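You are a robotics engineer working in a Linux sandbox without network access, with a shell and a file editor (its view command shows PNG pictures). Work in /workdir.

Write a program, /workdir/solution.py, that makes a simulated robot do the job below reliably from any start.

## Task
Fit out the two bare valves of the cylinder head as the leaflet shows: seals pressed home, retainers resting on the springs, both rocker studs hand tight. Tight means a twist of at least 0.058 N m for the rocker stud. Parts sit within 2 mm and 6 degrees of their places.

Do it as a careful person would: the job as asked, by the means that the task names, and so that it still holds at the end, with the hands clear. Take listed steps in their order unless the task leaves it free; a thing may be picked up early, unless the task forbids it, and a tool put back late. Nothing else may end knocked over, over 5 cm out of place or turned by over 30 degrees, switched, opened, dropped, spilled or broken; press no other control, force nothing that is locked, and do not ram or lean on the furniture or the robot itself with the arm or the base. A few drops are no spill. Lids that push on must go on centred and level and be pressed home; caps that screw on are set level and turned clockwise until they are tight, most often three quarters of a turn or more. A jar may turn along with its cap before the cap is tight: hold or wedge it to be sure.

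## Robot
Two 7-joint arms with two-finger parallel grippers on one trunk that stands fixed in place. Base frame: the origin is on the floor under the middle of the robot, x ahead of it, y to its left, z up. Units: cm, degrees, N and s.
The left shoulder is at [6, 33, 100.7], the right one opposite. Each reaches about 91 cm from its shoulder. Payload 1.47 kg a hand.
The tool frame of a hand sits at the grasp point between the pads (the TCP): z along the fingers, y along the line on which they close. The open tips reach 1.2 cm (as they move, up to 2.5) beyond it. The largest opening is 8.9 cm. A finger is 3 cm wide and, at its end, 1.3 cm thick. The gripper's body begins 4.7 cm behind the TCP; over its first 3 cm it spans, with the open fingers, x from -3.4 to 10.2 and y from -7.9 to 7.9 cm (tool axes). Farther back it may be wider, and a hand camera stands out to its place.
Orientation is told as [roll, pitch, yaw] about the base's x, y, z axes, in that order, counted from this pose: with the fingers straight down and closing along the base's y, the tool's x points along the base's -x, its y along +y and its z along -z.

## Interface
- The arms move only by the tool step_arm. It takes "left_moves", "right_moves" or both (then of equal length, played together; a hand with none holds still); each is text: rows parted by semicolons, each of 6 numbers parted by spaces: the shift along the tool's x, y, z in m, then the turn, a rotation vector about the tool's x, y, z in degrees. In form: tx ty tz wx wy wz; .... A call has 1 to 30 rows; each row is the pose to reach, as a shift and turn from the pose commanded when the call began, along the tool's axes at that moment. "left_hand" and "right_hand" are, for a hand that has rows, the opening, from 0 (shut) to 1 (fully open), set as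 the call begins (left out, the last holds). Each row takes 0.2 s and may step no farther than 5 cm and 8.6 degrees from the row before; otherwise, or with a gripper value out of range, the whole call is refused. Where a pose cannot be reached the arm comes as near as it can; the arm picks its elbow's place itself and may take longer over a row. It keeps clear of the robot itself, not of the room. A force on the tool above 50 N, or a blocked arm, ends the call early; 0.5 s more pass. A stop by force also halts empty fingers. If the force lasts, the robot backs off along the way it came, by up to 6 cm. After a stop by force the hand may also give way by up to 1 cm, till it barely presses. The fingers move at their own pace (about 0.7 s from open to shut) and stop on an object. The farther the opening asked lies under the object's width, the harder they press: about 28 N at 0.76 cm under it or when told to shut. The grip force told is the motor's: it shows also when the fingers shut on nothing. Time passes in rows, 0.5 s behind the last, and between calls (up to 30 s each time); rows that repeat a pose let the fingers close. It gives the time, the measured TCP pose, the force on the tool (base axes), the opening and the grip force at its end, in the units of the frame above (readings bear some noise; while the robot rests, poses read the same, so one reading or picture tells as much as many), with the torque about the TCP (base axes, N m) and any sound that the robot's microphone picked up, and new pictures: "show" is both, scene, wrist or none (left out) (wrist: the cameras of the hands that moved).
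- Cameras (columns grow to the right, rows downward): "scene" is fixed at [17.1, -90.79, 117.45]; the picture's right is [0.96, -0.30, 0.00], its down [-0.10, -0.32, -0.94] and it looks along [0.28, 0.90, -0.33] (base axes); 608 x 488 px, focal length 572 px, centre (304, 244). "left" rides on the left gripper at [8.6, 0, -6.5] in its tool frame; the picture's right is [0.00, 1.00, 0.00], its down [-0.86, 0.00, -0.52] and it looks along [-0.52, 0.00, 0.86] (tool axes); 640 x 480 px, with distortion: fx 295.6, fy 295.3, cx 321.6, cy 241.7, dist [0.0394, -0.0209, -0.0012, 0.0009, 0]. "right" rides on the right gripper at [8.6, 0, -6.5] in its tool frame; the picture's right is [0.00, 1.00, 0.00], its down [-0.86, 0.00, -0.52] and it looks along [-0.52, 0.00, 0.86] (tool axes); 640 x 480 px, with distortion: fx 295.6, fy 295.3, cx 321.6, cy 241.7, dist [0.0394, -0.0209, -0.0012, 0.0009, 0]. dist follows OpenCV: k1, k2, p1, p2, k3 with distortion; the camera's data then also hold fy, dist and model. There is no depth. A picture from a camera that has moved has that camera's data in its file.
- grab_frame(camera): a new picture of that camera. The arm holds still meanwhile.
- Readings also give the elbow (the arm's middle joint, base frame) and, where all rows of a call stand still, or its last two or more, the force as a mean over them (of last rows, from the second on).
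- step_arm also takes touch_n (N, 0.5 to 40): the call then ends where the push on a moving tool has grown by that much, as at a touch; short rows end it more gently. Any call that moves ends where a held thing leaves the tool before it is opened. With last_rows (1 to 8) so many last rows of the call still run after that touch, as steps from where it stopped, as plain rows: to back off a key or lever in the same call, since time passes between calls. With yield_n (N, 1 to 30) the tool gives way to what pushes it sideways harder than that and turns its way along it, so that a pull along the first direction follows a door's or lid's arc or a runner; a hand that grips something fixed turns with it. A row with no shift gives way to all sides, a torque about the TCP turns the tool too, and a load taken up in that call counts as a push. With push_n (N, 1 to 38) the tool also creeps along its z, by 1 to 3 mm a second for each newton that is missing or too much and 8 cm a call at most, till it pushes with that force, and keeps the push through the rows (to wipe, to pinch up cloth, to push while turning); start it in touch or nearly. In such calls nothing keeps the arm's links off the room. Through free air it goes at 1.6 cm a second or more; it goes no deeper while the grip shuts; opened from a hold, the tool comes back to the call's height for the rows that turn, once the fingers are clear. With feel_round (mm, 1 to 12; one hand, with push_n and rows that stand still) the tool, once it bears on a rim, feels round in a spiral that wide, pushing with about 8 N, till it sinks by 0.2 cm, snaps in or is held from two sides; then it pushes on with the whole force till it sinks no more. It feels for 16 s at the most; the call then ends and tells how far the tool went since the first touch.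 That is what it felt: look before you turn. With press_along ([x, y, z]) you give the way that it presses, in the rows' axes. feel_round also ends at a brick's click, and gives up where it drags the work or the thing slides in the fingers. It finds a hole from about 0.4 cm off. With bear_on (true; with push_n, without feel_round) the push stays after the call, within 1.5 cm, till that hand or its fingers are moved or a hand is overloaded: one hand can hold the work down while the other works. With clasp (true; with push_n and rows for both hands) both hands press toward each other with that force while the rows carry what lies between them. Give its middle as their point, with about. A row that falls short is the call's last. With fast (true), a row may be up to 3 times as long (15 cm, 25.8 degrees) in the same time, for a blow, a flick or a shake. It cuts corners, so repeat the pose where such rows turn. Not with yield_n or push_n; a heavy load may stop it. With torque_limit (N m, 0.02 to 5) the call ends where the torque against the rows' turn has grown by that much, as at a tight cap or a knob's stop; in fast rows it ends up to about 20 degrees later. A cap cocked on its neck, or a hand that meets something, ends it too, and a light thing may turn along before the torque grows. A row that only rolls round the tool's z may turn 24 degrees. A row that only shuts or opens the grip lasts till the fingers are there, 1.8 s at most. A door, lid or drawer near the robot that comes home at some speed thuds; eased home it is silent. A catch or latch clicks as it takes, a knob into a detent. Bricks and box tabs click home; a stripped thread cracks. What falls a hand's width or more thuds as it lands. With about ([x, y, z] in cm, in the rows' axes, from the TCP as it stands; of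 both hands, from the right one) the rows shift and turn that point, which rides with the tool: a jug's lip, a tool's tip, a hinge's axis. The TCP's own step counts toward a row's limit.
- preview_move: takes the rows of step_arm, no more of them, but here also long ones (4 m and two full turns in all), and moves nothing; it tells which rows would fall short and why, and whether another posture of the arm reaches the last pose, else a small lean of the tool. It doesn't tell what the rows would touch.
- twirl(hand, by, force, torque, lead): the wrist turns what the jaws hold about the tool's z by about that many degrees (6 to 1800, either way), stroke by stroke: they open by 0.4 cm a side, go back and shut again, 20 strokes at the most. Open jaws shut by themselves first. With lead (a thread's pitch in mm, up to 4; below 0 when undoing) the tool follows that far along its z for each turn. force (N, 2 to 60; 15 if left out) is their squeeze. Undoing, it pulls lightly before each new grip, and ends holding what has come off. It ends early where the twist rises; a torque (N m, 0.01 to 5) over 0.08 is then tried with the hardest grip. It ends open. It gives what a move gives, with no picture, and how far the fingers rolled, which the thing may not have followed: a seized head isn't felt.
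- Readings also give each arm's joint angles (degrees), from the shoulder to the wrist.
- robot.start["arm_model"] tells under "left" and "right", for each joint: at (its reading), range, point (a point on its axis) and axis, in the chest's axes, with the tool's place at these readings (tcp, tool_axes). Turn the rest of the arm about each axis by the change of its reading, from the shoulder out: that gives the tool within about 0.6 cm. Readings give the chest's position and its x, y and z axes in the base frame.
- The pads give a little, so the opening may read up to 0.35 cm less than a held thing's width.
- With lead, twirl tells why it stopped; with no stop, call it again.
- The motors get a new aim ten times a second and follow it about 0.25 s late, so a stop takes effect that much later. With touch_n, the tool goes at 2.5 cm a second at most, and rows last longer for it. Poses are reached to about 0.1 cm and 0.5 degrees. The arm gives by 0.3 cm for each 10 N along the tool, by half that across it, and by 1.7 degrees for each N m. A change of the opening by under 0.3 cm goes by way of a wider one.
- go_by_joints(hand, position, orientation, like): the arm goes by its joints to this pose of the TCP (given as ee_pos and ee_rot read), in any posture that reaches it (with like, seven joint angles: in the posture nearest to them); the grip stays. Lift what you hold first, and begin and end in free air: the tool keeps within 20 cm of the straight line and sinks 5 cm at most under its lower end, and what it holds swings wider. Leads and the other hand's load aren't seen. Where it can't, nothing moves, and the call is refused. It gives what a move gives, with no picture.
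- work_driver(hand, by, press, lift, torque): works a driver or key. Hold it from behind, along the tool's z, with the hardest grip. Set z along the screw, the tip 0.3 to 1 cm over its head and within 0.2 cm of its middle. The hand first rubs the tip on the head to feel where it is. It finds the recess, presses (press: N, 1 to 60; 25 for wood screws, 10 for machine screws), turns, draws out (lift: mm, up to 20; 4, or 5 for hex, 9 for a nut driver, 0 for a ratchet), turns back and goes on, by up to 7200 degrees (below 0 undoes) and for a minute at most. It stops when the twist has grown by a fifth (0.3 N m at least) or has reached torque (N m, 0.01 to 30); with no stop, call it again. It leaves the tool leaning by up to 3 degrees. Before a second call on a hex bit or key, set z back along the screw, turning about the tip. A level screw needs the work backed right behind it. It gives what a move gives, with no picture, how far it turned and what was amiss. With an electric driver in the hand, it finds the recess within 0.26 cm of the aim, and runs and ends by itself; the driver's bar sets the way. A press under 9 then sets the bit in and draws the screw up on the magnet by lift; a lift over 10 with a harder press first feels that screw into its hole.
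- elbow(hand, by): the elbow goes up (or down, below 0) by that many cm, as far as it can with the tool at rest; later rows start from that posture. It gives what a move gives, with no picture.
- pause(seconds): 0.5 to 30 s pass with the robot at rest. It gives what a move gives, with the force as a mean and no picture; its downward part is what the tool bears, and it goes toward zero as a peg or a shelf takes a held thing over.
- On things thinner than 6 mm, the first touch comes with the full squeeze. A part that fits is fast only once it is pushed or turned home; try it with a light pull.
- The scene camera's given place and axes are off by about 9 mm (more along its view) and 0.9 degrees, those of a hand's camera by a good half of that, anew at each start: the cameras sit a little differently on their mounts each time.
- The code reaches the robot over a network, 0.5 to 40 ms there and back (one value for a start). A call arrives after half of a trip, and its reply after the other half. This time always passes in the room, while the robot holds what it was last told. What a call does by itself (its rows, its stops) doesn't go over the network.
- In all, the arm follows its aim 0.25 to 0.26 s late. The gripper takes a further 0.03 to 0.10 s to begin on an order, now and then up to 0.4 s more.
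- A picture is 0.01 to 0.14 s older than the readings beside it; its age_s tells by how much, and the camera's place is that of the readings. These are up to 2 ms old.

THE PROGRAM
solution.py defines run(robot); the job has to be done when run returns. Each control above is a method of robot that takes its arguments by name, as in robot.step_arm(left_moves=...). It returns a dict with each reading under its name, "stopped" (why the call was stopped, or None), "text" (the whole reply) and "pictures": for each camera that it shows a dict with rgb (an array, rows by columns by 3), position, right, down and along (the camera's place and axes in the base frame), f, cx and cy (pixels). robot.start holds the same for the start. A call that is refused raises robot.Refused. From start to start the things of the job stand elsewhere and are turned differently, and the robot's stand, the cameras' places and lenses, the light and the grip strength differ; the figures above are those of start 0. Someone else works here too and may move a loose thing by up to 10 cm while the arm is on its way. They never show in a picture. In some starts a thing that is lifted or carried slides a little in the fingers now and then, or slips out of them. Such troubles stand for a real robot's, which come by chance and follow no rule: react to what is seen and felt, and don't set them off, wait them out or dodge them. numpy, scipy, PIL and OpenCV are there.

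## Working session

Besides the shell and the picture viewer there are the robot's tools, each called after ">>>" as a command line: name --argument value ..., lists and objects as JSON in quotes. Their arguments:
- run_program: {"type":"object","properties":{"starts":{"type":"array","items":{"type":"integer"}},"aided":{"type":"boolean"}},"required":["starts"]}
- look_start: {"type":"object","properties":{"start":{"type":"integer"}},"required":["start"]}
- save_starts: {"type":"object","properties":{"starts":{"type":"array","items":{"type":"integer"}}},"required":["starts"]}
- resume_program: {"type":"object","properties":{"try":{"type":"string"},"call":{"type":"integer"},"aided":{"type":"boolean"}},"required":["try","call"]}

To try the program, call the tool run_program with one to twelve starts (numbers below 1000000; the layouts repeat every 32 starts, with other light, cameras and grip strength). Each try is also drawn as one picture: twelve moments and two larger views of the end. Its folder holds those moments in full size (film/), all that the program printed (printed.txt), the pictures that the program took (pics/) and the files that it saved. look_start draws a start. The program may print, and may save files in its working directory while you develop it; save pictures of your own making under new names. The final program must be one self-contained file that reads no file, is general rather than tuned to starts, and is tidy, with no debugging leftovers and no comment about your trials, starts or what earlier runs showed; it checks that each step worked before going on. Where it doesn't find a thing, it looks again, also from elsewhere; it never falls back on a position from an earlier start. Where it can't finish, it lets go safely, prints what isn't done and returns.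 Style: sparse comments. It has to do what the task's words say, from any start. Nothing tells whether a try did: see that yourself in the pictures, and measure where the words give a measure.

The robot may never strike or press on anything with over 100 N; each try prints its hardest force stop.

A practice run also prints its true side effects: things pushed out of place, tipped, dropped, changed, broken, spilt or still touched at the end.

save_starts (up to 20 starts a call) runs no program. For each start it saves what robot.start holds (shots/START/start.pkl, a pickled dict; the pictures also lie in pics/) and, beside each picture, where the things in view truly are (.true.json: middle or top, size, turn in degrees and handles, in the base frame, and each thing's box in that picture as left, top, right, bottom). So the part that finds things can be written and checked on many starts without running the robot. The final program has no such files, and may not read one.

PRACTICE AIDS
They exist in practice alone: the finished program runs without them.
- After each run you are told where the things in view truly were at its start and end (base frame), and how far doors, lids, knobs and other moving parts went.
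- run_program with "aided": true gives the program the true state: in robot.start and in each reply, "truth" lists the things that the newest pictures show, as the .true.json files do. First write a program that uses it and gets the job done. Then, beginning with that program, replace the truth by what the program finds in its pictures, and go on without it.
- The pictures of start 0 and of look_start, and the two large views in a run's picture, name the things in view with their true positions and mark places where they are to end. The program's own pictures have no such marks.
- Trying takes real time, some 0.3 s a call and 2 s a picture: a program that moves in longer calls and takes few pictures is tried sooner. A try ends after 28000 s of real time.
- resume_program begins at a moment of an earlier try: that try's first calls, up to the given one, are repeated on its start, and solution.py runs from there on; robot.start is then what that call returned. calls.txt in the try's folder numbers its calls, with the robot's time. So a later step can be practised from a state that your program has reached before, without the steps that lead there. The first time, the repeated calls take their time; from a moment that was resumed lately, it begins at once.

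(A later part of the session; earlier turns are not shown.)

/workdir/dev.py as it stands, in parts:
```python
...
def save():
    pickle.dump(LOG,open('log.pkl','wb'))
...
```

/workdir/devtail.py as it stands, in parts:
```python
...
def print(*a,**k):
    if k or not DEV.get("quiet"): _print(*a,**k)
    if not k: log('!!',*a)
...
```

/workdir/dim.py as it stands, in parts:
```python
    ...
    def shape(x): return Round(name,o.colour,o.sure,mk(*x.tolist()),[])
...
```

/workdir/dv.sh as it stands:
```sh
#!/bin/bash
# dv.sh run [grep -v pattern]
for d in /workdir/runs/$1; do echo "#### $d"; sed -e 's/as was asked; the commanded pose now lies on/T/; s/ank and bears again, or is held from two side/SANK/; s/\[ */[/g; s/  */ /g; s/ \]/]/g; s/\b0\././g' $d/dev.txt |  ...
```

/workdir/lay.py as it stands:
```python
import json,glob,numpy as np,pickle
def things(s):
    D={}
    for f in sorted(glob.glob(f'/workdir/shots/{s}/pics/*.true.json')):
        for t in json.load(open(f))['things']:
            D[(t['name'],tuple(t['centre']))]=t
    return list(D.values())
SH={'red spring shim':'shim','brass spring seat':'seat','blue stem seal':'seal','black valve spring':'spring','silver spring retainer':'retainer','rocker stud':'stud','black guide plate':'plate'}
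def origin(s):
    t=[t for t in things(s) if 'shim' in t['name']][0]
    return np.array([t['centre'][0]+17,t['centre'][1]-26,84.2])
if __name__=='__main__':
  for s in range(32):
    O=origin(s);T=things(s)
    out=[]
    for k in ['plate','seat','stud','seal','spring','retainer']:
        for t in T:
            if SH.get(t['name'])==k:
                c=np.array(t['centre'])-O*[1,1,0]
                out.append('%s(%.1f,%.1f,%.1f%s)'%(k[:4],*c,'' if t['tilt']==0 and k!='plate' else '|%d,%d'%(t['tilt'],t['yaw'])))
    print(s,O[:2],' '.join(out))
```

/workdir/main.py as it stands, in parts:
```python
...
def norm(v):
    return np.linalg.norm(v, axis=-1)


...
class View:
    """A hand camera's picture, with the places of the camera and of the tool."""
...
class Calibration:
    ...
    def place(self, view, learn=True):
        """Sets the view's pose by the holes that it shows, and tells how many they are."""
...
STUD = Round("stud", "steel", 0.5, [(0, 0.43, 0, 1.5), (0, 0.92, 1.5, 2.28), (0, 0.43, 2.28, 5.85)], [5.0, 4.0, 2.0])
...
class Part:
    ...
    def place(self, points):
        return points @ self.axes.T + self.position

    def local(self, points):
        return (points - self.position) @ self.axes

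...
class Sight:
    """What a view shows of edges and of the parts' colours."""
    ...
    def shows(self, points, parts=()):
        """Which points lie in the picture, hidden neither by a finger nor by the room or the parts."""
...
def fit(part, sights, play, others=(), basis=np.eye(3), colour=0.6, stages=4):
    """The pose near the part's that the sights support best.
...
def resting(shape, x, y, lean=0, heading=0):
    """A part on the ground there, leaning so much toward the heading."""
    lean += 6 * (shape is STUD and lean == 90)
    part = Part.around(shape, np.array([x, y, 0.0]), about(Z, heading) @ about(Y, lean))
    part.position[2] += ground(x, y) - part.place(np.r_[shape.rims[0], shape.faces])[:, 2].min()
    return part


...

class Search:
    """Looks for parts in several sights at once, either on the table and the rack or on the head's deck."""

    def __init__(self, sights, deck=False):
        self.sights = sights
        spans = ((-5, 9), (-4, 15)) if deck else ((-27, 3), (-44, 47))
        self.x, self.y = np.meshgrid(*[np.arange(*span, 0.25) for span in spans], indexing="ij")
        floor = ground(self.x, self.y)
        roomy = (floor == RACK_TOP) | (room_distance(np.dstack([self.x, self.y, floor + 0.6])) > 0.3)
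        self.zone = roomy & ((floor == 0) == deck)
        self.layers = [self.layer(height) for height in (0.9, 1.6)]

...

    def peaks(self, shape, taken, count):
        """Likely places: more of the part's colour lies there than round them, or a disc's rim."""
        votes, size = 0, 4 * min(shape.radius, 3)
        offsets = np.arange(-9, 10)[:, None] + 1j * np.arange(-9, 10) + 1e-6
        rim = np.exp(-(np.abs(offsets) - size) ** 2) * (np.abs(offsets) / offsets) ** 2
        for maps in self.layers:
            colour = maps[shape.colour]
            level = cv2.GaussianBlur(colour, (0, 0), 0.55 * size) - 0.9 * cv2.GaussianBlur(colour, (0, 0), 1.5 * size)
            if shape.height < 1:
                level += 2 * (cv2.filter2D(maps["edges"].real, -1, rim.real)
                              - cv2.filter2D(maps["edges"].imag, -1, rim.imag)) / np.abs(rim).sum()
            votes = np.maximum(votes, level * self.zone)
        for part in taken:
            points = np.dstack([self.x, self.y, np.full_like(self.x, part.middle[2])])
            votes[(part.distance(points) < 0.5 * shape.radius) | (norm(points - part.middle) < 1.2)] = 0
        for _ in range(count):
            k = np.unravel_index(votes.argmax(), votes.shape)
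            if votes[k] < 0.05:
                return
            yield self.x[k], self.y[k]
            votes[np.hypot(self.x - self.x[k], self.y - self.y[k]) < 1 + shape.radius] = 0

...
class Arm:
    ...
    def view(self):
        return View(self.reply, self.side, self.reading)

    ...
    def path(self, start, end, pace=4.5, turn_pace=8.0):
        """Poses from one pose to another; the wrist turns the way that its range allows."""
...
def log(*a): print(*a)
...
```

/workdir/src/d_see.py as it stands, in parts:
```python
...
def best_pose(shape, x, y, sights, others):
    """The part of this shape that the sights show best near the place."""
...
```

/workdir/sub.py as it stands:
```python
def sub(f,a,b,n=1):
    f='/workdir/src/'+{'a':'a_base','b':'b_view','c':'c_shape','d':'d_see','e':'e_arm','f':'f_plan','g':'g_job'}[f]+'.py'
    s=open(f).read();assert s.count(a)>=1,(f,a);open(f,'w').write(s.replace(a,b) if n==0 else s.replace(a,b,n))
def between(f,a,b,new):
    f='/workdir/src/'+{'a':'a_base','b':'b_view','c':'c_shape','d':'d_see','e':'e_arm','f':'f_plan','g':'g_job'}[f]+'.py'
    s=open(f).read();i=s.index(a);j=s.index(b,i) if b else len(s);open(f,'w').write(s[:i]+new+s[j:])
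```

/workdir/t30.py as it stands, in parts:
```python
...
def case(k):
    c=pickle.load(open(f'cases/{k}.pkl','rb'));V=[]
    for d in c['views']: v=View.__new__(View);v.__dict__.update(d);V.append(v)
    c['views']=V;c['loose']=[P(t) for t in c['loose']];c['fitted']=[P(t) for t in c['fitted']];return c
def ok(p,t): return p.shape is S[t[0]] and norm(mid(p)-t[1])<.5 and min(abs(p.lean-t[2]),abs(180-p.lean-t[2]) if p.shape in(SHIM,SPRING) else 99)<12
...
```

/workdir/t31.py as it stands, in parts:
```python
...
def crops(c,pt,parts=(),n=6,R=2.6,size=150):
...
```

```bash
cd /workdir && ./dv.sh '031_start236' 'hex|stroke|placed seat' | awk '/plan == stud/{f=1} f' | sed -n 1,48p; grep -h "plan == stud" runs/02[5-9]*/dev.txt runs/03*/dev.txt | grep -v " b0 " | cut -c1-140 | awk '{$1="";$2="";print}' | sed -e 's/\[ */[/g; s/  */ /g' | head -60
```

```text
 82 172 plan == stud [-16.2 -31.4 -8.2] left b6 e4.5/-.1 c0.7(.1,.5,.0) t5 gap1.3 way2 
 84 177 pick stud h2 s0.92 d [-.01 -. .] at [-16.18 -31.43 -11.17] l0.2 ERR [.02 -.03 .06] l0
 86 182 pick off [-.07 .08 .] False
 87 182 grip .98/.86 22.1 [.6, .9, .5]
 90 188 held stud h4 s0.80 d [-.01 .03 -.01] at [4.68 8.08 3.56] l0.2 ERR [-.02 -.03 -.02] l0
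 91 189 low [.01 .07 .81] [.7, .0, -.9] T [.01 .04 .83] l0
 93 191 low [-.04 .03 .06] T [.3, .4, -.1] T [. .05 .03] l0
 94 196 low [.01 -.01 -.05] SANK [-.1, .5, -.3] T [.04 .03 .03] l0
 96 198 placed stud h5 s0.44 d [.01 .01 -.02] at [4.6 7.93 2.13] l0.7 ERR [.01 -.04 -.04] l0
 96 198 plan == stud [-10.2 .9 -10.4] right b122 e3.0/-.3 c15.4(2.1,2.6,2.3) t27 gap1.3 way5 REST [-24. 16. -10.]
104 247 pick stud h1 s0.83 d [-.1 .05 -.02] at [-13.18 1.03 -10.09] l95.6 ERR [-.17 -.02 .03] l96
106 251 pick off [.07 .03 .07] False
107 252 grip 1.79/1.84 22.8 [-1.1, -1.5, 5.2]
110 257 held stud h0 s0.31 d [-.25 .06 -.17] at [-27.21 16.08 -8.24] l96.1 ERR [-.9 .28 -1.15] l44
112 260 put down [.09 .06 .36] T [.9 -.11 1.46] l48
114 264 plan == stud [-23.9 16.1 -10.4] right b58 e3.6/-.2 c6.7(2.2,2.4,2.1) t38 gap1.3 way2 
116 273 pick stud h0 s0.66 d [.97 -.44 .01] at [-25.83 16.05 -10.16] l93.8 ERR [-.34 -.08 -.45] l74
118 277 pick off [. .02 .01] False
119 278 grip .96/.86 22.2 [1.8, .0, 2.1]
122 284 held stud h1 s0.65 d [.01 .01 -.01] at [4.72 3.12 3.69] l0.2 ERR [.52 -.17 -.18] l20
123 286 low [-.01 -. .78] [-.8, -.4, -1.8] T [-.5 .18 1.03] l20
125 288 low [.07 .07 -.11] T [-.2, .1, .1] T [-.41 .18 .13] l20
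127 290 placed stud h1 s0.12 d [-.02 -.05 -.04] at [4.57 3.1 2.11] l1.3 ERR [-.02 -4.83 -.07] l0
127 290 !! the right stud is not in its place
146 331 placed stud h3 s0.59 d [. -. -.] at [4.53 7.95 2.15] l1.4 ERR [. -.05 -.03] l0
146 331 placed guide plate h3 s0.80 d [.07 .02 -.01] at [4.67 5.6 2.19] l0.3 ERR [-.02 -.07 -.01] l0
146 331 placed stud h3 s0.02 d [-.01 .01 -.04] at [4.62 3.24 2.11] l0.6 ERR [-.01 -4.77 -.07] l0
146 331 survey [3, 3, 12, 10, 2, 3, 2, 2, 10, 9, 2, 1] [55.44 1.02 84.22] seal1.07 seal1.03 ring1.07 ring1.04 iner0.51 iner0.47 stud0.59
146 331 plan == stud [1.8 -31.5 -10.4] right b58 e1.4/.0 c9.5(2.0,1.5,5.0) t37 gap1.3 way2 REST [-24. 16. -8.]
149 365 right hand would fall short: row 14, 15, 16 (row 14: the arm would meet the other arm; short by 6.3 cm and 14.0 degrees; no clear posture reaches the last pose fr
150 365 plan == stud [1.8 -31.5 -10.4] right b58 e1.4/.0 c11.4(2.0,1.5,6.9) t37 gap1.3 way2 REST [-24. 16. -8.]
154 375 pick stud h0 s0.04 d [.14 .82 .] at [-.43 -29.02 -10.08] l95.8 ERR [.94 -35.7 -11.27] l93
154 375 !! the stud is not where it was
173 419 placed stud h2 s0.42 d [.02 -.03 .01] at [4.57 7.94 2.16] l0.9 ERR [.02 -.07 -.01] l0
173 419 placed guide plate h2 s0.84 d [.07 .01 -.] at [4.67 5.58 2.2] l0.1 ERR [-.03 -.09 -.] l0
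173 419 placed stud h2 s0.07 d [.03 -.01 .1] at [4.65 3.21 2.25] l0.5 ERR [.03 -4.79 .08] l0
173 419 survey [2, 5, 12, 13, 4, 7, 4, 5, 13, 15, 5, 7] [55.43 1.02 84.22] seal1.05 seal1.04 ring1.05 ring1.00 iner0.52 iner0.49 stud0.57
173 419 plan == stud [8.4 7.2 1.8] right b58 e3.1/.5 c14.7(5.1,2.5,6.1) t33 gap0.7 way2 REST [-24. 16. -8.]
178 460 pick stud h2 s0.35 d [-.46 -.13 -.] at [7.93 9.96 1.84] l90.3 ERR [3.33 -.97 -3.27] l0
181 466 pick off [.07 -.08 1.04] True
182 468 !! the fingers met something on their way to the stud
202 524 placed stud h3 s0.40 d [.01 -. -.03] at [4.58 7.93 2.12] l0.7 ERR [.01 -.05 -.06] l0
202 524 placed guide plate h3 s0.70 d [-.35 .08 -.01] at [4.25 5.7 2.2] l0.1 ERR [-.06 -.01 -.01] l0
202 524 REOPEN guide plate
202 524 REOPEN left stud
202 524 placed guide plate h3 s0.62 d [-.35 .08 -.01] at [4.25 5.7 2.2] l0.1 ERR [-.05 -.01 -.01] l0
202 524 placed stud h3 s0.39 d [.01 -. -.03] at [4.58 7.93 2.12] l0.7 ERR [.01 -.05 -.06] l0
202 524 survey [3, 4, 15, 16, 6, 4, 6, 3, 14, 11, 4, 2] [55.44 1.02 84.22] seal1.05 seal1.04 ring1.04 ring1.01 iner0.51 iner0.48 late0.62 stud0.56
 plan == stud [-22. -18.9 -8.2] right b18 e4.5/-0.2 c0.8(0.3,0.2,0.3) t17 gap1.3 way2
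 plan == stud [-11.5 -2.8 -8.3] right b18 e4.5/-0.2 c1.5(0.3,0.9,0.3) t17 gap1.3 way2
 plan == stud [-10.4 -27. -8.2] right b12 e4.5/-0.1 c1.4(0.2,0.2,0.7) t11 gap1.3 way2
 plan == stud [-24.6 9.7 -10.4] right b-32 e3.2/-0.7 c5.4(1.9,2.9,0.6) t64 gap1.3 way2
 plan == stud [-16.2 -31.4 -8.2] left b6 e4.5/-0.1 c0.3(0.1,0.1,0.0) t6 gap1.3 way2
 plan == stud [-10.2 1. -10.4] right b135 e2.9/0.5 c12.7(1.9,2.0,0.8) t39 gap1.3 way5 REST [-24. 16. -10.]
 plan == stud [-10.2 1. -10.4] right b-135 e2.9/-0.5 c13.2(1.9,2.4,0.9) t39 gap1.3 way5 REST [-24. 16. -10.]
 plan == stud [-10.2 1. -10.4] right b-122 e3.0/-0.3 c15.0(2.1,3.1,1.7) t28 gap0.7 way5 REST [-24. 16. -10.]
 plan == stud [-24. 16.1 -10.4] right b-58 e3.6/-0.2 c6.4(2.2,2.2,2.0) t38 gap1.3 way2
 plan == stud [-11.8 -3.3 -8.3] left b6 e4.5/-0.1 c1.0(0.1,0.8,0.0) t5 gap1.3 way2
 plan == stud [-21.9 19.8 -8.2] left b18 e4.5/-0.2 c1.0(0.3,0.2,0.5) t17 gap1.3 way2
 plan == stud [-10.2 -32. -8.3] right b25 e4.5/-0.2 c1.4(0.4,0.3,0.3) t24 gap1.3 way2
 plan == stud [-24. 7.2 -10.4] right b-32 e4.4/-0.8 c8.0(2.9,2.8,1.2) t63 gap1.3 way2
 plan == stud [-22.8 -0.9 -8.2] left b18 e4.5/-0.2 c1.3(0.3,0.2,0.5) t17 gap1.3 way2
 plan == stud [-12.2 -8.6 -8.3] left b25 e4.5/-0.2 c1.4(0.4,0.6,0.4) t24 gap1.3 way2
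 plan == stud [-9.1 -29. -8.3] right b18 e4.5/-0.2 c1.1(0.3,0.2,0.3) t17 gap1.3 way2
 plan == stud [-9.1 -29.2 -8.3] right b18 e4.5/-0.2 c1.1(0.3,0.2,0.3) t17 gap1.3 way2
 plan == stud [-21.5 -17.3 -8.2] right b12 e4.5/-0.1 c0.7(0.2,0.1,0.4) t11 gap1.3 way2
 plan == stud [-21.9 -18.9 -8.2] right b18 e4.5/-0.2 c0.8(0.3,0.2,0.3) t17 gap1.3 way2
 plan == stud [-11.5 -2.8 -8.3] right b18 e4.3/0.3 c1.5(0.5,0.5,0.2) t17 gap1.3 way2
 plan == stud [-25.2 8.5 -10.4] right b-52 e4.0/-0.4 c7.6(2.3,3.4,1.5) t43 gap1.3 way2
 plan == stud [1.7 -31.4 -10.4] right b105 e5.6/-0.2 c9.1(0.9,0.9,0.2) t9 gap1.3 way2 REST [-24. 8. -10.]
 plan == stud [-22. 19.8 -8.3] left b18 e4.5/-0.2 c1.0(0.3,0.2,0.5) t17 gap1.3 way2
 plan == stud [-10.2 -32. -8.3] right b25 e4.5/-0.2 c1.4(0.4,0.4,0.3) t24 gap1.3 way2
 plan == stud [-4.9 -30.9 -10.4] right b105 e4.5/-0.2 c9.1(0.9,0.9,0.2) t8 gap1.3 way2 REST [-24. 20. -10.]
 plan == stud [-24. 20.1 -10.4] left b58 e3.6/0.2 c6.0(2.2,1.6,2.0) t38 gap1.3 way2
 plan == stud [-11.3 10.2 -8.2] left b6 e4.5/-0.1 c2.4(0.1,1.1,0.0) t6 gap1.3 way2 REST [-24. 14. -8.]
 plan == stud [-24.1 14.2 -8.3] right b12 e4.5/-0.1 c0.6(0.2,0.1,0.3) t11 gap1.3 way2
 plan == stud [-12.6 5.6 -8.3] left b12 e4.5/-0.1 c1.3(0.2,0.3,0.7) t11 gap1.3 way2
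 plan == stud [-23.9 13.4 -10.3] left b-58 e4.0/-0.3 c6.6(2.3,2.3,1.9) t37 gap1.3 way2
 plan == stud [-24. 13.9 -8.3] right b6 e4.5/-0.1 c0.9(0.1,0.0,0.8) t5 gap1.3 way2
 plan == stud [-21.7 17.8 -10.3] right b90 e2.9/1.0 c14.6(3.7,1.3,0.9) t11 gap1.3 way2 REST [-24. 12. -10.]
 plan == stud [-24.1 12. -10.4] right b58 e3.6/0.2 c7.7(2.2,3.2,2.4) t38 gap1.3 way2
 plan == stud [-24.2 11.9 -10.4] right b58 e1.4/0.0 c11.7(2.0,3.1,5.2) t38 gap1.3 way2 REST [-24. 12. -8.]
 plan == stud [-24.2 11.9 -10.4] right b58 e1.4/0.0 c13.9(2.0,3.1,7.5) t38 gap1.3 way2 REST [-24. 12. -8.]
 plan == stud [-24.2 11.9 -10.4] right b58 e4.1/0.5 c12.5(4.8,3.0,3.4) t38 gap1.3 way2 REST [-24. 12. -8.]
 plan == stud [-24.6 6.6 -10.4] left b58 e3.6/0.2 c7.8(2.2,3.1,2.1) t37 gap1.3 way2
 plan == stud [-24.6 3.8 -10.4] left b58 e3.6/0.2 c8.6(2.2,3.7,2.4) t38 gap1.3 way2
 plan == stud [-23.7 0.9 -10.4] left b58 e3.6/0.2 c8.6(2.2,3.6,2.4) t38 gap1.3 way2
 plan == stud [-23.7 0.9 -10.4] left b58 e3.6/-0.2 c9.0(2.2,4.3,2.2) t38 gap1.3 way2
 plan == stud [-24.9 11.4 -10.3] right b58 e4.0/0.3 c8.3(2.3,3.5,2.5) t37 gap1.3 way2
 plan == stud [-25.5 11.9 -10.4] right b58 e4.0/0.3 c8.7(2.3,3.6,2.5) t38 gap1.3 way2
 plan == stud [8.4 10.3 1.6] right b90 e3.0/-0.3 c14.0(3.7,1.7,0.7) t11 gap0.7 way2 REST [-24. 0. -10.]
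 plan == stud [1.9 -31.5 -10.4] right b58 e1.4/0.0 c9.5(2.0,1.5,4.7) t37 gap1.3 way2 REST [-16. 39. -8.]
 plan == stud [1.9 -31.5 -10.4] right b75 e0.9/-0.3 c11.0(1.9,0.8,0.3) t20 gap1.3 way2 REST [-24. 0. -10.]
 plan == stud [-16.2 -31.4 -8.2] left b6 e4.5/-0.1 c0.7(0.1,0.5,0.0) t5 gap1.3 way2
 plan == stud [-10.2 0.9 -10.4] right b122 e3.0/-0.3 c15.4(2.1,2.6,2.3) t27 gap1.3 way5 REST [-24. 16. -10.]
 plan == stud [-23.9 16.1 -10.4] right b58 e3.6/-0.2 c6.7(2.2,2.4,2.1) t38 gap1.3 way2
 plan == stud [1.8 -31.5 -10.4] right b58 e1.4/0.0 c9.5(2.0,1.5,5.0) t37 gap1.3 way2 REST [-24. 16. -8.]
 plan == stud [1.8 -31.5 -10.4] right b58 e1.4/0.0 c11.4(2.0,1.5,6.9) t37 gap1.3 way2 REST [-24. 16. -8.]
 plan == stud [8.4 7.2 1.8] right b58 e3.1/0.5 c14.7(5.1,2.5,6.1) t33 gap0.7 way2 REST [-24. 16. -8.]
 plan == stud [-12.4 -5.2 -10.4] left b78 e0.5/-0.2 c12.8(7.7,4.3,0.5) t49 gap1.3 way5 REST [-24. 4. -10.]
 plan == stud [-22.9 4.5 -10.4] right b90 e2.0/-0.6 c9.9(1.5,0.6,0.2) t6 gap1.3 way2 REST [-24. 4. -10.]
 plan == stud [-23.9 4. -10.4] right b58 e3.6/0.2 c6.5(2.2,1.9,2.5) t38 gap1.3 way2
 plan == stud [-10.4 -9.8 -8.2] left b18 e4.2/0.8 c2.5(0.7,1.3,0.2) t18 gap1.3 way5
 plan == stud [-10.3 5.6 -10.3] left b114 e2.6/0.1 c12.1(1.7,1.9,0.4) t18 gap1.3 way5 REST [-24. 18. -10.]
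 plan == stud [-24. 18. -10.4] left b58 e3.6/-0.2 c7.1(2.2,2.9,2.0) t38 gap1.3 way2
 plan == stud [-5. -29.5 -8.3] right b32 e4.5/-0.3 c2.1(0.5,0.6,0.7) t31 gap1.3 way2
 plan == stud [-11.8 -9.5 -8.3] left b18 e4.3/0.3 c1.6(0.5,0.4,0.4) t17 gap1.3 way2
 plan == stud [-22.4 -32.5 -8.3] right b11 e4.5/0.1 c1.4(0.2,0.8,0.1) t12 gap1.3 way2
```

```bash
cd /workdir && cat mk30.py t30.py t33.py t35.py t39.py; ls cases | tr '\n' ' '; ls runs/031_start224 runs/031_start224/film | head -50
```

```text
# cases for offline perception: the first survey after each slip, with the truth
import pickle,glob,sys,os,numpy as np
from lay import SH,origin
os.makedirs('cases',exist_ok=True)
def load(p):
    with open(p,'rb') as f:
        try:
            while True: yield pickle.load(f)
        except EOFError: pass
for d in sorted(glob.glob('runs/'+sys.argv[1])):
    s=int(d.split('start')[1]);o=origin(s%32)
    L={n:(kw,r) for n,name,kw,r in load(d+'/log.pkl')}
    slips=[(int(l.split()[0]),l.split('the ')[1].split(' slipped')[0]) for l in open(d+'/dev.txt') if 'slipped' in l]
    for n,views,loose,fitted,cal in load(d+'/surveys.pkl'):
        hit=[x for x in slips if n-32<x[0]<n];slips=[x for x in slips if x not in hit]
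        if not hit: continue
        T={}
        for m in range(hit[-1][0]+1,n+1):
            if m in L and L[m][0].get('show'):
                for t in L[m][1].get('truth',[]):
                    if t['name'] in SH: T[t['name'],tuple(np.round(t['centre']))]=(SH[t['name']],np.array(t['centre'])-o,t['tilt'],t['yaw'])
        pickle.dump(dict(views=views,loose=loose,fitted=fitted,truth=list(T.values()),name=hit[-1][1].split()[-1]),open(f'cases/{s}_{n}.pkl','wb'))
import os
os.environ['OMP_NUM_THREADS']=os.environ['OPENBLAS_NUM_THREADS']='1'
import build,sys,pickle,glob,time
if not os.environ.get('NB'): build.load()
from main import *
cv2.setNumThreads(1)
S={s.name.split()[-1]:s for s in(SHIM,PLATE,SEAT,STUD,SEAL,SPRING,RETAINER)}
def P(t): return Part(S[t[0].split()[-1]],t[1],t[2])
def mid(p): return p.middle if p.shape.round else p.place(np.array([1.1,0,.6]))
def case(k):
    c=pickle.load(open(f'cases/{k}.pkl','rb'));V=[]
    for d in c['views']: v=View.__new__(View);v.__dict__.update(d);V.append(v)
    c['views']=V;c['loose']=[P(t) for t in c['loose']];c['fitted']=[P(t) for t in c['fitted']];return c
def ok(p,t): return p.shape is S[t[0]] and norm(mid(p)-t[1])<.5 and min(abs(p.lean-t[2]),abs(180-p.lean-t[2]) if p.shape in(SHIM,SPRING) else 99)<12
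def judge(c,parts):
    T=[t for t in c['truth'] if t[1][2]>-20]
    return (['%s%s l%d'%(t[0],np.round(t[1],1).tolist(),t[2]) for t in T if not any(ok(p,t) for p in parts+c['fitted'])],
            ['%s%s l%d s%.2f/%.2f'%(p.shape.name[-6:],np.round(mid(p),1).tolist(),p.lean,p.score,p.edge_score) for p in parts if not any(ok(p,t) for t in T)])
if __name__=='__main__':
  for f in sorted(glob.glob('cases/*.pkl')):
    k=f[6:-4];c=case(k);m,w=judge(c,c['loose'])
    if m or w: print(k,c['name'],'MISS',*m,'FALSE',*w)
from t31 import *
for a in sys.argv[1:]:
    k,sh,deck=a.split(',');sh=S[sh];deck=int(deck)
    c=case(k);sights=[Sight(v) for v in c['views']];t0=time.time();s=Search(sights,deck)
    taken=[p for p in c['loose']+c['fitted'] if p.shape is not sh or p in c['fitted']]
    T=[t for t in c['truth'] if S[t[0]] is sh]
    print(k,[(np.round(t[1],1),t[2],t[3]) for t in T],'%.1fs'%(time.time()-t0))
    for n,(x,y) in enumerate(s.peaks(sh,taken,16)):
        if n>2 and not any(np.hypot(x-t[1][0],y-t[1][1])<3 for t in T): continue
        t0=time.time();p=best_pose(sh,x,y,sights,taken);print('   ',n,x,y,np.round(mid(p),1),'l%d s%.2f e%.2f sunk%.2f %.1fs'%(p.lean,p.score,p.edge_score,p.sunk(taken),time.time()-t0))
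from t30 import *
import main
main.log=lambda *a:None
def inventory(c,whole=False):
    job=Job.__new__(Job);job.fitted={}
    for p in c['fitted']:
        g=min((g for g in GOALS if g.shape is p.shape),key=lambda g:norm(g.position-p.position));job.fitted[g]=p
    name=c.get('name')
    gs=[g for g in GOALS if g.shape is S.get(name)]
    # the slipped part is not fitted
    T=[t for t in c['truth'] if t[0]==name and t[1][2]>-20]
    for g in gs[::-1]:
        if g in job.fitted and not any(norm(mid(job.fitted[g])-t[1])<.3 for t in T) and any(norm(t[1][:2]-g.position[:2])<1.5 for t in T): del job.fitted[g]
    job.done={s for s in STEPS if s[1] in job.fitted}
    job.loose=[] if whole or not name else [p for p in c['loose'] if p.shape is not S[name] and any(ok(p,t) for t in c['truth'])]
    job.recheck=lambda s:None
    job.find_parts([Sight(v) for v in c['views']])
    return job
if __name__=='__main__':
  K=[f[6:-4] for f in sorted(glob.glob('cases/*.pkl'))]
  a=sys.argv[1:]
  K=K[int(a[0])::2] if a[0] in '01' else [k for k in K if k in a or case(k)['name'] in a]
  for k in K:
    c=case(k);t0=time.time();job=inventory(c);c['fitted']=list(job.fitted.values());m,w=judge(c,job.loose)
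    good=' '.join('%.2f/%.2f'%(p.score,p.edge_score) for p in job.loose if p.shape is S[c['name']] and any(ok(p,t) for t in c['truth']))
    print(k,c['name'],good,*(['MISS',*m] if m else []),*(['FALSE',*w] if w else []),'%.0fs'%(time.time()-t0),flush=True)
import pickle,os,sys
if sys.argv[1]=='mk':
    from t35 import *
    K='202_78 212_95 214_71 196_66 199_411 199_496 202_689 210_780 214_816 220_682 193_400 199_284 199_332 210_477 212_508 212_531 214_461 193_102 196_147 202_159 210_147 212_205 214_156 210_52 212_55 196_473 214_668 193_180 196_355 199_207 202_348 210_402 214_355'.split()[int(sys.argv[2])::2]
    for k in K:
        c=case(k);job=inventory(c);c['fitted']=list(job.fitted.values());m,w=judge(c,job.loose)
        m=[x for x in m if c['name'][-6:] in x];w=[x for x in w if c['name'][-6:] in x]
        if m or w: print(k,m,w)
        fl=lambda p:(p.shape.name,p.position,p.axes)
        pickle.dump((c['name'],[fl(p) for p in job.loose],{GOALS.index(g):fl(p) for g,p in job.fitted.items()}),open('v/inv%s.pkl'%k,'wb'))
else:
    from t15 import *
    import glob
    K=[f[5:-4] for f in sorted(glob.glob('v/inv*.pkl'))];a=sys.argv[1:]
    for k in K[int(a[0])::2] if a[0] in '01' else a:
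        name,L,F=pickle.load(open('v/inv%s.pkl'%k,'rb'));P=lambda t:Part(SHP[t[0].split()[-1]],t[1],t[2])
        job=setup(int(k.split('_')[0])%32);job.loose=[P(t) for t in L];job.fitted={GOALS[g]:P(t) for g,t in F.items()}
        goal=[g for g in GOALS if g.shape is SHP[name] and g not in job.fitted][0]
        for p in [p for p in job.loose if p.shape is goal.shape and (abs(p.middle[0]+17)>.3 or p.lean>5) and (p.middle[0]>-19 or p.lean>5)]:
            print(k,end=' ');job.loose.remove(p);test(job,p,goal);job.loose.append(p)
193_102.pkl 193_150.pkl 193_180.pkl 193_286.pkl 193_400.pkl 193_53.pkl 193_542.pkl 193_596.pkl 196_147.pkl 196_304.pkl 196_355.pkl 196_473.pkl 196_596.pkl 196_66.pkl 199_207.pkl 199_284.pkl 199_332.pkl 199_411.pkl 199_496.pkl 199_51.pkl 199_521.pkl 199_79.pkl 202_159.pkl 202_348.pkl 202_555.pkl 202_630.pkl 202_689.pkl 202_78.pkl 210_147.pkl 210_322.pkl 210_402.pkl 210_477.pkl 210_52.pkl 210_688.pkl 210_780.pkl 212_205.pkl 212_508.pkl 212_531.pkl 212_55.pkl 212_601.pkl 212_690.pkl 212_746.pkl 212_95.pkl 214_156.pkl 214_355.pkl 214_461.pkl 214_668.pkl 214_71.pkl 214_748.pkl 214_816.pkl 214_863.pkl 220_145.pkl 220_329.pkl 220_358.pkl 220_475.pkl 220_523.pkl 220_567.pkl 220_65.pkl 220_682.pkl F119.pkl F129.pkl F131.pkl F137.pkl F138.pkl F15.pkl F27.pkl F31.pkl F32.pkl F37.pkl F43.pkl F44.pkl F45.pkl F47.pkl F48.pkl F55.pkl F56.pkl F58.pkl F60.pkl F62.pkl runs/031_start224:
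calls.txt
dev.txt
film
film.png
fits.pkl
log.pkl
pics
printed.txt
solution.py
states.pkl
surveys.pkl

runs/031_start224/film:
00_0s.png
01_28s.png
02_73s.png
03_106s.png
04_134s.png
05_173s.png
06_215s.png
07_289s.png
08_381s.png
09_523s.png
10_656s.png
11_844s.png
```

```bash
cd /workdir && cat > mk32.py <<'EOF'
# cases: surveys in which a loose part lies on the deck
import pickle,glob,sys,os,numpy as np
from lay import SH,origin
def load(p):
    with open(p,'rb') as f:
        try:
            while True: yield pickle.load(f)
        except EOFError: pass
for d in sorted(glob.glob('runs/'+sys.argv[1])):
    if not os.path.exists(d+'/surveys.pkl'): continue
    s=int(d.split('start')[1]);o=origin(s%32)
    L={n:(kw,r) for n,name,kw,r in load(d+'/log.pkl')}
    for n,views,loose,fitted,cal in load(d+'/surveys.pkl'):
        T={}
        for m in range(n-16,n+1):
            if m in L and L[m][0].get('show'):
                for t in L[m][1].get('truth',[]):
                    if t['name'] in SH: T[t['name'],tuple(np.round(t['centre']))]=(SH[t['name']],np.array(t['centre'])-o,t['tilt'],t['yaw'])
        D=[t for t in T.values() if t[0]==sys.argv[2] and t[1][2]>-1 and t[2]>30]
        if D:
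            print(d,n,[(np.round(t[1],1).tolist(),t[2],t[3]) for t in D])
            pickle.dump(dict(views=views,loose=loose,fitted=fitted,truth=list(T.values()),name=sys.argv[2]),open(f'cases/D{s}_{n}.pkl','wb'))
EOF
python3 mk32.py '0[23]*' stud; cat t31.py | head -30; df -h /workdir | tail -1
```

```text
runs/021_start2 172 [([-2.3, 0.2, 0.8], 96, 139.0)]
runs/021_start22 180 [([-0.6, -0.7, 0.8], 96, -31.0)]
runs/030_start202 409 [([6.6, 1.6, 0.8], 96, 173.0)]
runs/030_start202 440 [([6.6, 1.6, 0.8], 96, 173.0)]
runs/030_start202 457 [([6.6, 1.6, 0.8], 96, 173.0)]
runs/030_start202 476 [([6.6, 1.6, 0.8], 96, 173.0)]
runs/030_start202 491 [([6.6, 1.6, 0.8], 96, 173.0)]
runs/030_start202 555 [([6.6, 1.6, 0.8], 96, 173.0)]
runs/030_start202 572 [([6.6, 1.6, 0.8], 96, 173.0)]
runs/030_start202 588 [([6.6, 1.6, 0.8], 96, 173.0)]
runs/030_start202 604 [([6.6, 1.6, 0.8], 96, 173.0)]
runs/030_start202 630 [([6.6, 1.6, 0.8], 96, 173.0)]
runs/030_start202 689 [([6.6, 1.6, 0.8], 96, 173.0)]
runs/031_start224 265 [([6.2, -0.6, 0.8], 96, 51.0)]
runs/031_start224 295 [([6.2, -0.6, 0.8], 96, 51.0)]
runs/031_start236 146 [([1.0, 5.0, 0.9], 93, 34.0)]
runs/031_start236 173 [([1.0, 5.0, 0.9], 93, 34.0)]
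runs/031_start236 202 [([1.0, 5.0, 0.9], 93, 34.0)]
runs/031_start236 227 [([1.0, 5.0, 0.9], 93, 34.0)]
runs/031_start236 256 [([1.0, 5.0, 0.9], 93, 34.0)]
runs/031_start236 282 [([1.0, 5.0, 0.9], 93, 34.0)]
runs/031_start236 305 [([1.0, 5.0, 0.9], 93, 35.0)]
runs/031_start236 329 [([1.0, 5.0, 0.9], 93, 35.0)]
from t30 import *
from PIL import Image
def crops(c,pt,parts=(),n=6,R=2.6,size=150):
    V=[v for v in c['views'] if (np.abs(v.project(np.array(pt,float))-[320,220])<[305,205]).all()]
    V=sorted(V,key=lambda v:norm(v.eye-pt))[:n];row=[]
    for v in V:
        u=v.project(np.array(pt,float));r=R*v.focal[0]/((pt-v.eye)@v.axes[:,2]);k=size/2/r
        im=cv2.warpAffine(v.rgb,np.array([[k,0,size/2-k*u[0]],[0,k,size/2-k*u[1]]]),(size,size),flags=cv2.INTER_CUBIC)
        for p,col in zip(parts,((0,255,0),(255,0,255))):
            m=Sight(v).model(p,[])
            if m:
                for q in (m[0][:len(m[2])]-u)*k+size/2: cv2.circle(im,(int(q[0]),int(q[1])),0,col,-1)
        row.append(im)
    return np.concatenate(row+[np.zeros((size,size,3),np.uint8)]*(n-len(row)),1)
if __name__=='__main__':
    rows=[]
    for k,pt in (('193_150',(-13.1,15.4,-9.9)),('193_286',(-22.9,9.2,-10.8)),('196_147',(-12.5,17.1,-10.8)),('210_147',(-24,11.9,-10.8)),('210_147',(-11.5,6.7,-10.7)),('210_322',(-24.2,12.8,-10.8)),('210_147',(-13.1,22.3,-10.5))):
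        c=case(k);rows.append(crops(c,np.array(pt)))
        sights=sorted([Sight(v) for v in c['views']],key=lambda s:norm(s.view.eye-pt))[:5]
        for l in (0,180):
            p=fit(resting(SEAT,*pt[:2],l),sights,(.2,.2,.05,1,1,0));print(k,l,'s%.2f e%.2f'%(p.score,p.edge_score),np.round(p.middle,2),end=' | ')
        print()
    Image.fromarray(np.concatenate(rows)).save('v/c.png')
/dev/vda        252G  9.1G   73G  12% /
```

```bash
cd /workdir && cat > t42.py <<'EOF'
from t31 import *
rows=[]
for k in 'D2_172 D22_180 D202_409 D224_265 D236_146 D236_173'.split():
    c=case(k);t=[t for t in c['truth'] if t[0]=='stud' and t[2]>30 and t[1][2]>-1][0]
    rows.append(crops(c,t[1],n=6,R=5,size=200))
    sights=[Sight(v) for v in c['views']];taken=[p for p in c['fitted']]
    vis=sorted([s for s in sights if s.shows(np.array([t[1]+[0,0,1.2]]*2)).all()],key=lambda s:norm(s.view.eye-t[1]))
    R=[fit(resting(STUD,*t[1][:2],90,h),vis,(.4,.4,.05,1,1,14),taken) for h in range(0,360,30)]
    b=max(R,key=lambda p:p.edge_score)
    print(k,len(vis),np.round(b.middle-t[1],2),'s%.2f e%.2f'%(b.score,b.edge_score),np.round(sorted([p.edge_score for p in R])[::-1][:6],2))
Image.fromarray(np.concatenate(rows)).save('v/c.png')
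EOF
python3 -c "import build;build.load()"; NB=1 python3 t42.py
```

```text
D2_172 3 [0.04 0.05 0.04] s0.29 e0.29 [0.29 0.29 0.16 0.16 0.13 0.08]
D22_180 3 [0.08 0.   0.02] s0.35 e0.30 [0.3  0.3  0.12 0.09 0.09 0.09]
D202_409 4 [-0.   -0.08  0.05] s0.30 e0.31 [0.31 0.31 0.19 0.14 0.11 0.11]
D224_265 4 [-0.05  0.02  0.03] s0.36 e0.31 [0.31 0.31 0.21 0.16 0.15 0.11]
D236_146 4 [ 0.01 -0.01 -0.05] s0.41 e0.33 [0.33 0.31 0.16 0.12 0.11 0.1 ]
D236_173 4 [ 0.06 -0.05 -0.05] s0.45 e0.31 [0.31 0.31 0.17 0.13 0.11 0.1 ]
```

View /workdir/v/c.png

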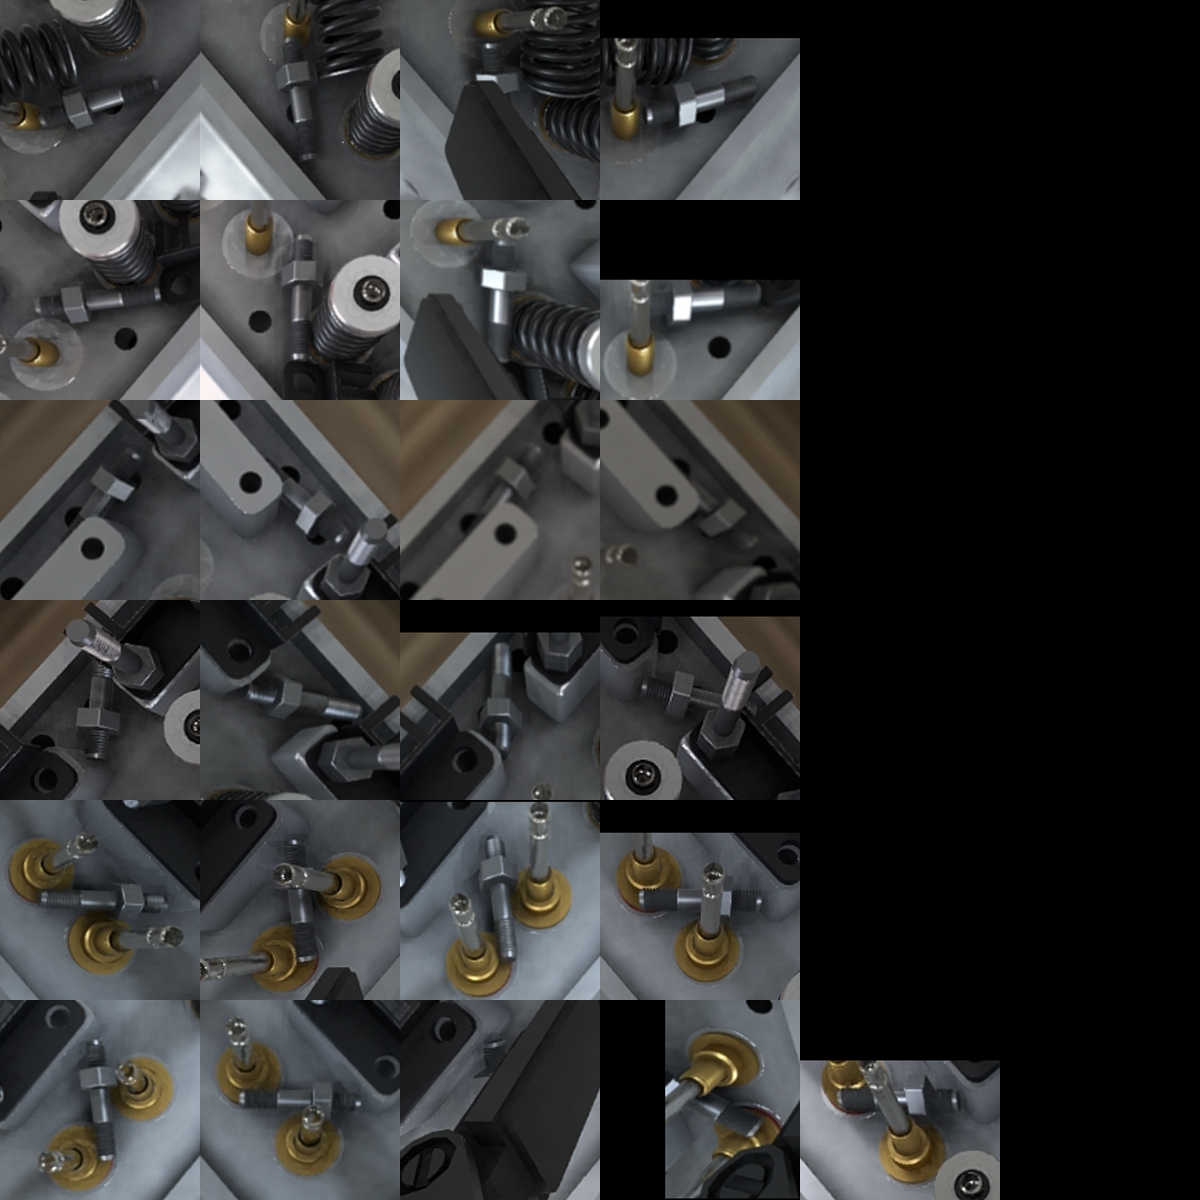

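```bash
cd /workdir && cat > e2.py <<'EOF'
from sub import *
between('d','    def peaks(self','        for part in taken:','''    def peaks(self, shape, taken, count):
        """Likely places: more of the part's colour lies there than round them, or its outline."""
        votes, size = 0, 4 * min(shape.radius, 3)
        for maps in self.layers:
            colour, edges = maps[shape.colour], maps["edges"]
            level = cv2.GaussianBlur(colour, (0, 0), 0.55 * size) - 0.9 * cv2.GaussianBlur(colour, (0, 0), 1.5 * size)
            level *= not (self.deck and shape is STUD)
            for outline in outlines(shape, self.deck):
                lines = cv2.filter2D(edges.real, -1, outline.real) - cv2.filter2D(edges.imag, -1, outline.imag)
                votes = np.maximum(votes, (level + 2 * lines / np.abs(outline).sum()) * self.zone)
            votes = np.maximum(votes, level * self.zone * (shape.height > 1))
''')
sub('d','''class Search:''','''def outlines(shape, deck):
    """Kernels for a map of edges: a disc's rim, or a stud that lies on the deck, which has its colour."""
    offsets = np.arange(-14, 15)[:, None] + 1j * np.arange(-14, 15) + 1e-6
    if shape.height < 1:
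        yield np.exp(-(np.abs(offsets) - 4 * shape.radius) ** 2) * (np.abs(offsets) / offsets) ** 2
    for heading in range(0, 360, 12) if deck and shape is STUD else ():
        stud = resting(shape, 0, 0, 90, heading)
        points, steps = shape.edges(stud.local(40 * Z))
        points, steps = stud.place(points) @ [4, 4j, 0], steps @ stud.axes.T @ [1, -1j, 0]
        yield -np.exp(-np.abs(offsets[..., None] - points) ** 2) @ (steps ** 2 / (np.abs(steps) + 0.05))


class Search:''')
sub('d','''        self.sights = sights
        spans''','''        self.sights, self.deck = sights, deck
        spans''')
EOF
python3 e2.py; python3 -c "import build;build.load()"; cat > t43.py <<'EOF'
from t31 import *
for k in sys.argv[1:] or 'D2_172 D22_180 D202_409 D202_476 D224_265 D224_295 D236_146 D236_173 D236_227'.split():
    c=case(k);t=[t for t in c['truth'] if t[0]=='stud' and t[2]>30 and t[1][2]>-1][0]
    sights=[Sight(v) for v in c['views']];taken=[p for p in c['fitted']+c['loose'] if p.shape is not STUD or p.lean<5]
    s=Search(sights,True)
    print(k,np.round(t[1],1),[(x,y,'*'*int(np.hypot(x-t[1][0],y-t[1][1])<.8)) for x,y in np.array(list(s.peaks(STUD,taken,10))).tolist()])
EOF
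NB=1 python3 t43.py
```

```text
D2_172 [-2.3  0.2  0.8] [(-1.0, -0.75, ''), (-3.5, 0.5, ''), (-2.5, 13.5, ''), (-0.25, 12.25, ''), (-0.5, 10.0, ''), (6.5, -0.25, ''), (-3.25, 8.5, ''), (5.5, 11.75, ''), (-4.25, 12.5, ''), (1.25, 5.75, '')]
D22_180 [-0.6 -0.7  0.8] [(-0.25, -1.25, '*'), (-2.0, 0.0, ''), (5.5, 12.0, ''), (-2.75, -2.75, ''), (6.5, -1.0, ''), (1.25, 5.25, ''), (6.5, 2.0, ''), (-3.75, -1.0, ''), (3.25, 12.75, ''), (6.5, 10.0, '')]
D202_409 [6.6 1.6 0.8] [(6.25, 12.0, ''), (-1.0, 5.5, ''), (6.5, 10.0, ''), (6.5, 7.0, ''), (6.5, 1.5, '*'), (1.5, 5.0, ''), (3.75, 11.0, ''), (0.5, 10.0, ''), (3.5, 0.0, ''), (6.5, 4.75, '')]
D202_476 [6.6 1.6 0.8] [(-1.0, 5.0, ''), (6.25, 11.75, ''), (3.75, 11.0, ''), (1.75, 5.75, ''), (-1.25, 10.5, ''), (6.5, 3.25, ''), (6.5, 6.5, ''), (6.75, 0.5, ''), (4.0, -0.25, ''), (1.75, 11.5, '')]
D224_265 [ 6.2 -0.6  0.8] [(-1.25, 5.25, ''), (0.75, 5.25, ''), (6.25, 12.0, ''), (3.75, 11.0, ''), (6.5, 0.0, '*'), (-1.0, 0.75, ''), (6.5, 6.25, ''), (-1.25, 10.5, ''), (0.75, 10.0, ''), (2.75, 0.5, '')]
D224_295 [ 6.2 -0.6  0.8] [(-1.25, 5.5, ''), (1.25, 5.5, ''), (-1.25, 0.75, ''), (-1.25, 10.25, ''), (7.25, 9.5, ''), (5.5, 12.0, ''), (6.5, 4.5, ''), (4.5, 0.75, ''), (0.75, 10.0, ''), (6.5, 1.25, '')]
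D236_146 [1.  5.  0.9] [(-1.0, 5.5, ''), (1.25, 6.25, ''), (6.5, 4.25, ''), (0.5, 10.0, ''), (-1.25, 1.0, ''), (6.5, 10.25, ''), (6.5, 0.75, ''), (-1.75, 10.0, ''), (3.0, 11.0, ''), (-0.5, 11.75, '')]
D236_173 [1.  5.  0.9] [(1.25, 6.25, ''), (3.75, 11.0, ''), (-1.0, 5.5, ''), (-0.5, 11.5, ''), (2.0, 12.0, ''), (-1.0, 0.5, ''), (6.5, -0.75, ''), (1.25, 0.75, ''), (7.25, 8.25, ''), (6.0, 12.0, '')]
D236_227 [1.  5.  0.9] [(1.5, 6.0, ''), (-1.0, 5.5, ''), (6.5, -0.25, ''), (6.5, 11.75, ''), (6.5, 1.75, ''), (0.5, 10.0, ''), (-1.0, 0.75, ''), (3.75, 11.0, ''), (3.75, -0.75, ''), (6.5, 5.0, '')]
```

```bash
cd /workdir && cp bak/src_c11b/d_see.py src/d_see.py && python3 -c "import build;build.load()"; cat > t43.py <<'EOF'
from t31 import *
import glob
def first(k):
    d=sorted(glob.glob('runs/0[23]*_start%s'%k.lstrip('DF').split('_')[0]))
    d=[x for x in d if os.path.exists(x+'/surveys.pkl')][-1]
    V=[]
    for x in pickle.load(open(d+'/surveys.pkl','rb'))[1]: v=View.__new__(View);v.__dict__.update(x);V.append(v)
    return V
if __name__=='__main__':
  for k in sys.argv[1:]:
    c=case(k);t=[t for t in c['truth'] if t[0]=='stud' and t[2]>30 and t[1][2]>-1][0]
    sights=[Sight(v) for v in c['views']];taken=[p for p in c['fitted']+c['loose'] if p.shape is not STUD or p.lean<5]
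    old=[Sight(v) for v in first(k)]
    s=Search(sights,True);t0=time.time();z=s.zone[2::6,2::6]
    R=sorted([best_pose(STUD,x,y,sights,taken) for x,y in zip(s.x[2::6,2::6][z],s.y[2::6,2::6][z])],key=lambda p:-p.score)
    print(k,np.round(t[1],1),z.sum(),'%.0fs'%(time.time()-t0))
    for p in R[:8]: print('   ',np.round(p.middle,1),'l%d s%.2f e%.2f old %.2f'%(p.lean,p.score,p.edge_score,fit(p,old,[0]*6,stages=0).edge_score),'*'*ok(p,t),flush=True)
EOF
(NB=1 python3 t43.py D202_409 D224_265 D236_146 > o1.txt &  NB=1 python3 t43.py D202_476 D224_295 D236_173 > o2.txt; wait); cat o1.txt o2.txt
```

```text
D202_409 [6.6 1.6 0.8] 70 152s
D202_476 [6.6 1.6 0.8] 70 130sTraceback (most recent call last):
  File "/workdir/t43.py", line 17, in <module>
    for p in R[:8]: print('   ',np.round(p.middle,1),'l%d s%.2f e%.2f old %.2f'%(p.lean,p.score,p.edge_score,fit(p,old,[0]*6,stages=0).edge_score),'*'*ok(p,t),flush=True)
                                                                                                                                                   ~~~^~~~~~~~
TypeError: can't multiply sequence by non-int of type 'numpy.bool'
Traceback (most recent call last):
  File "/workdir/t43.py", line 17, in <module>
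    for p in R[:8]: print('   ',np.round(p.middle,1),'l%d s%.2f e%.2f old %.2f'%(p.lean,p.score,p.edge_score,fit(p,old,[0]*6,stages=0).edge_score),'*'*ok(p,t),flush=True)
                                                                                                                                                   ~~~^~~~~~~~
TypeError: can't multiply sequence by non-int of type 'numpy.bool'
```

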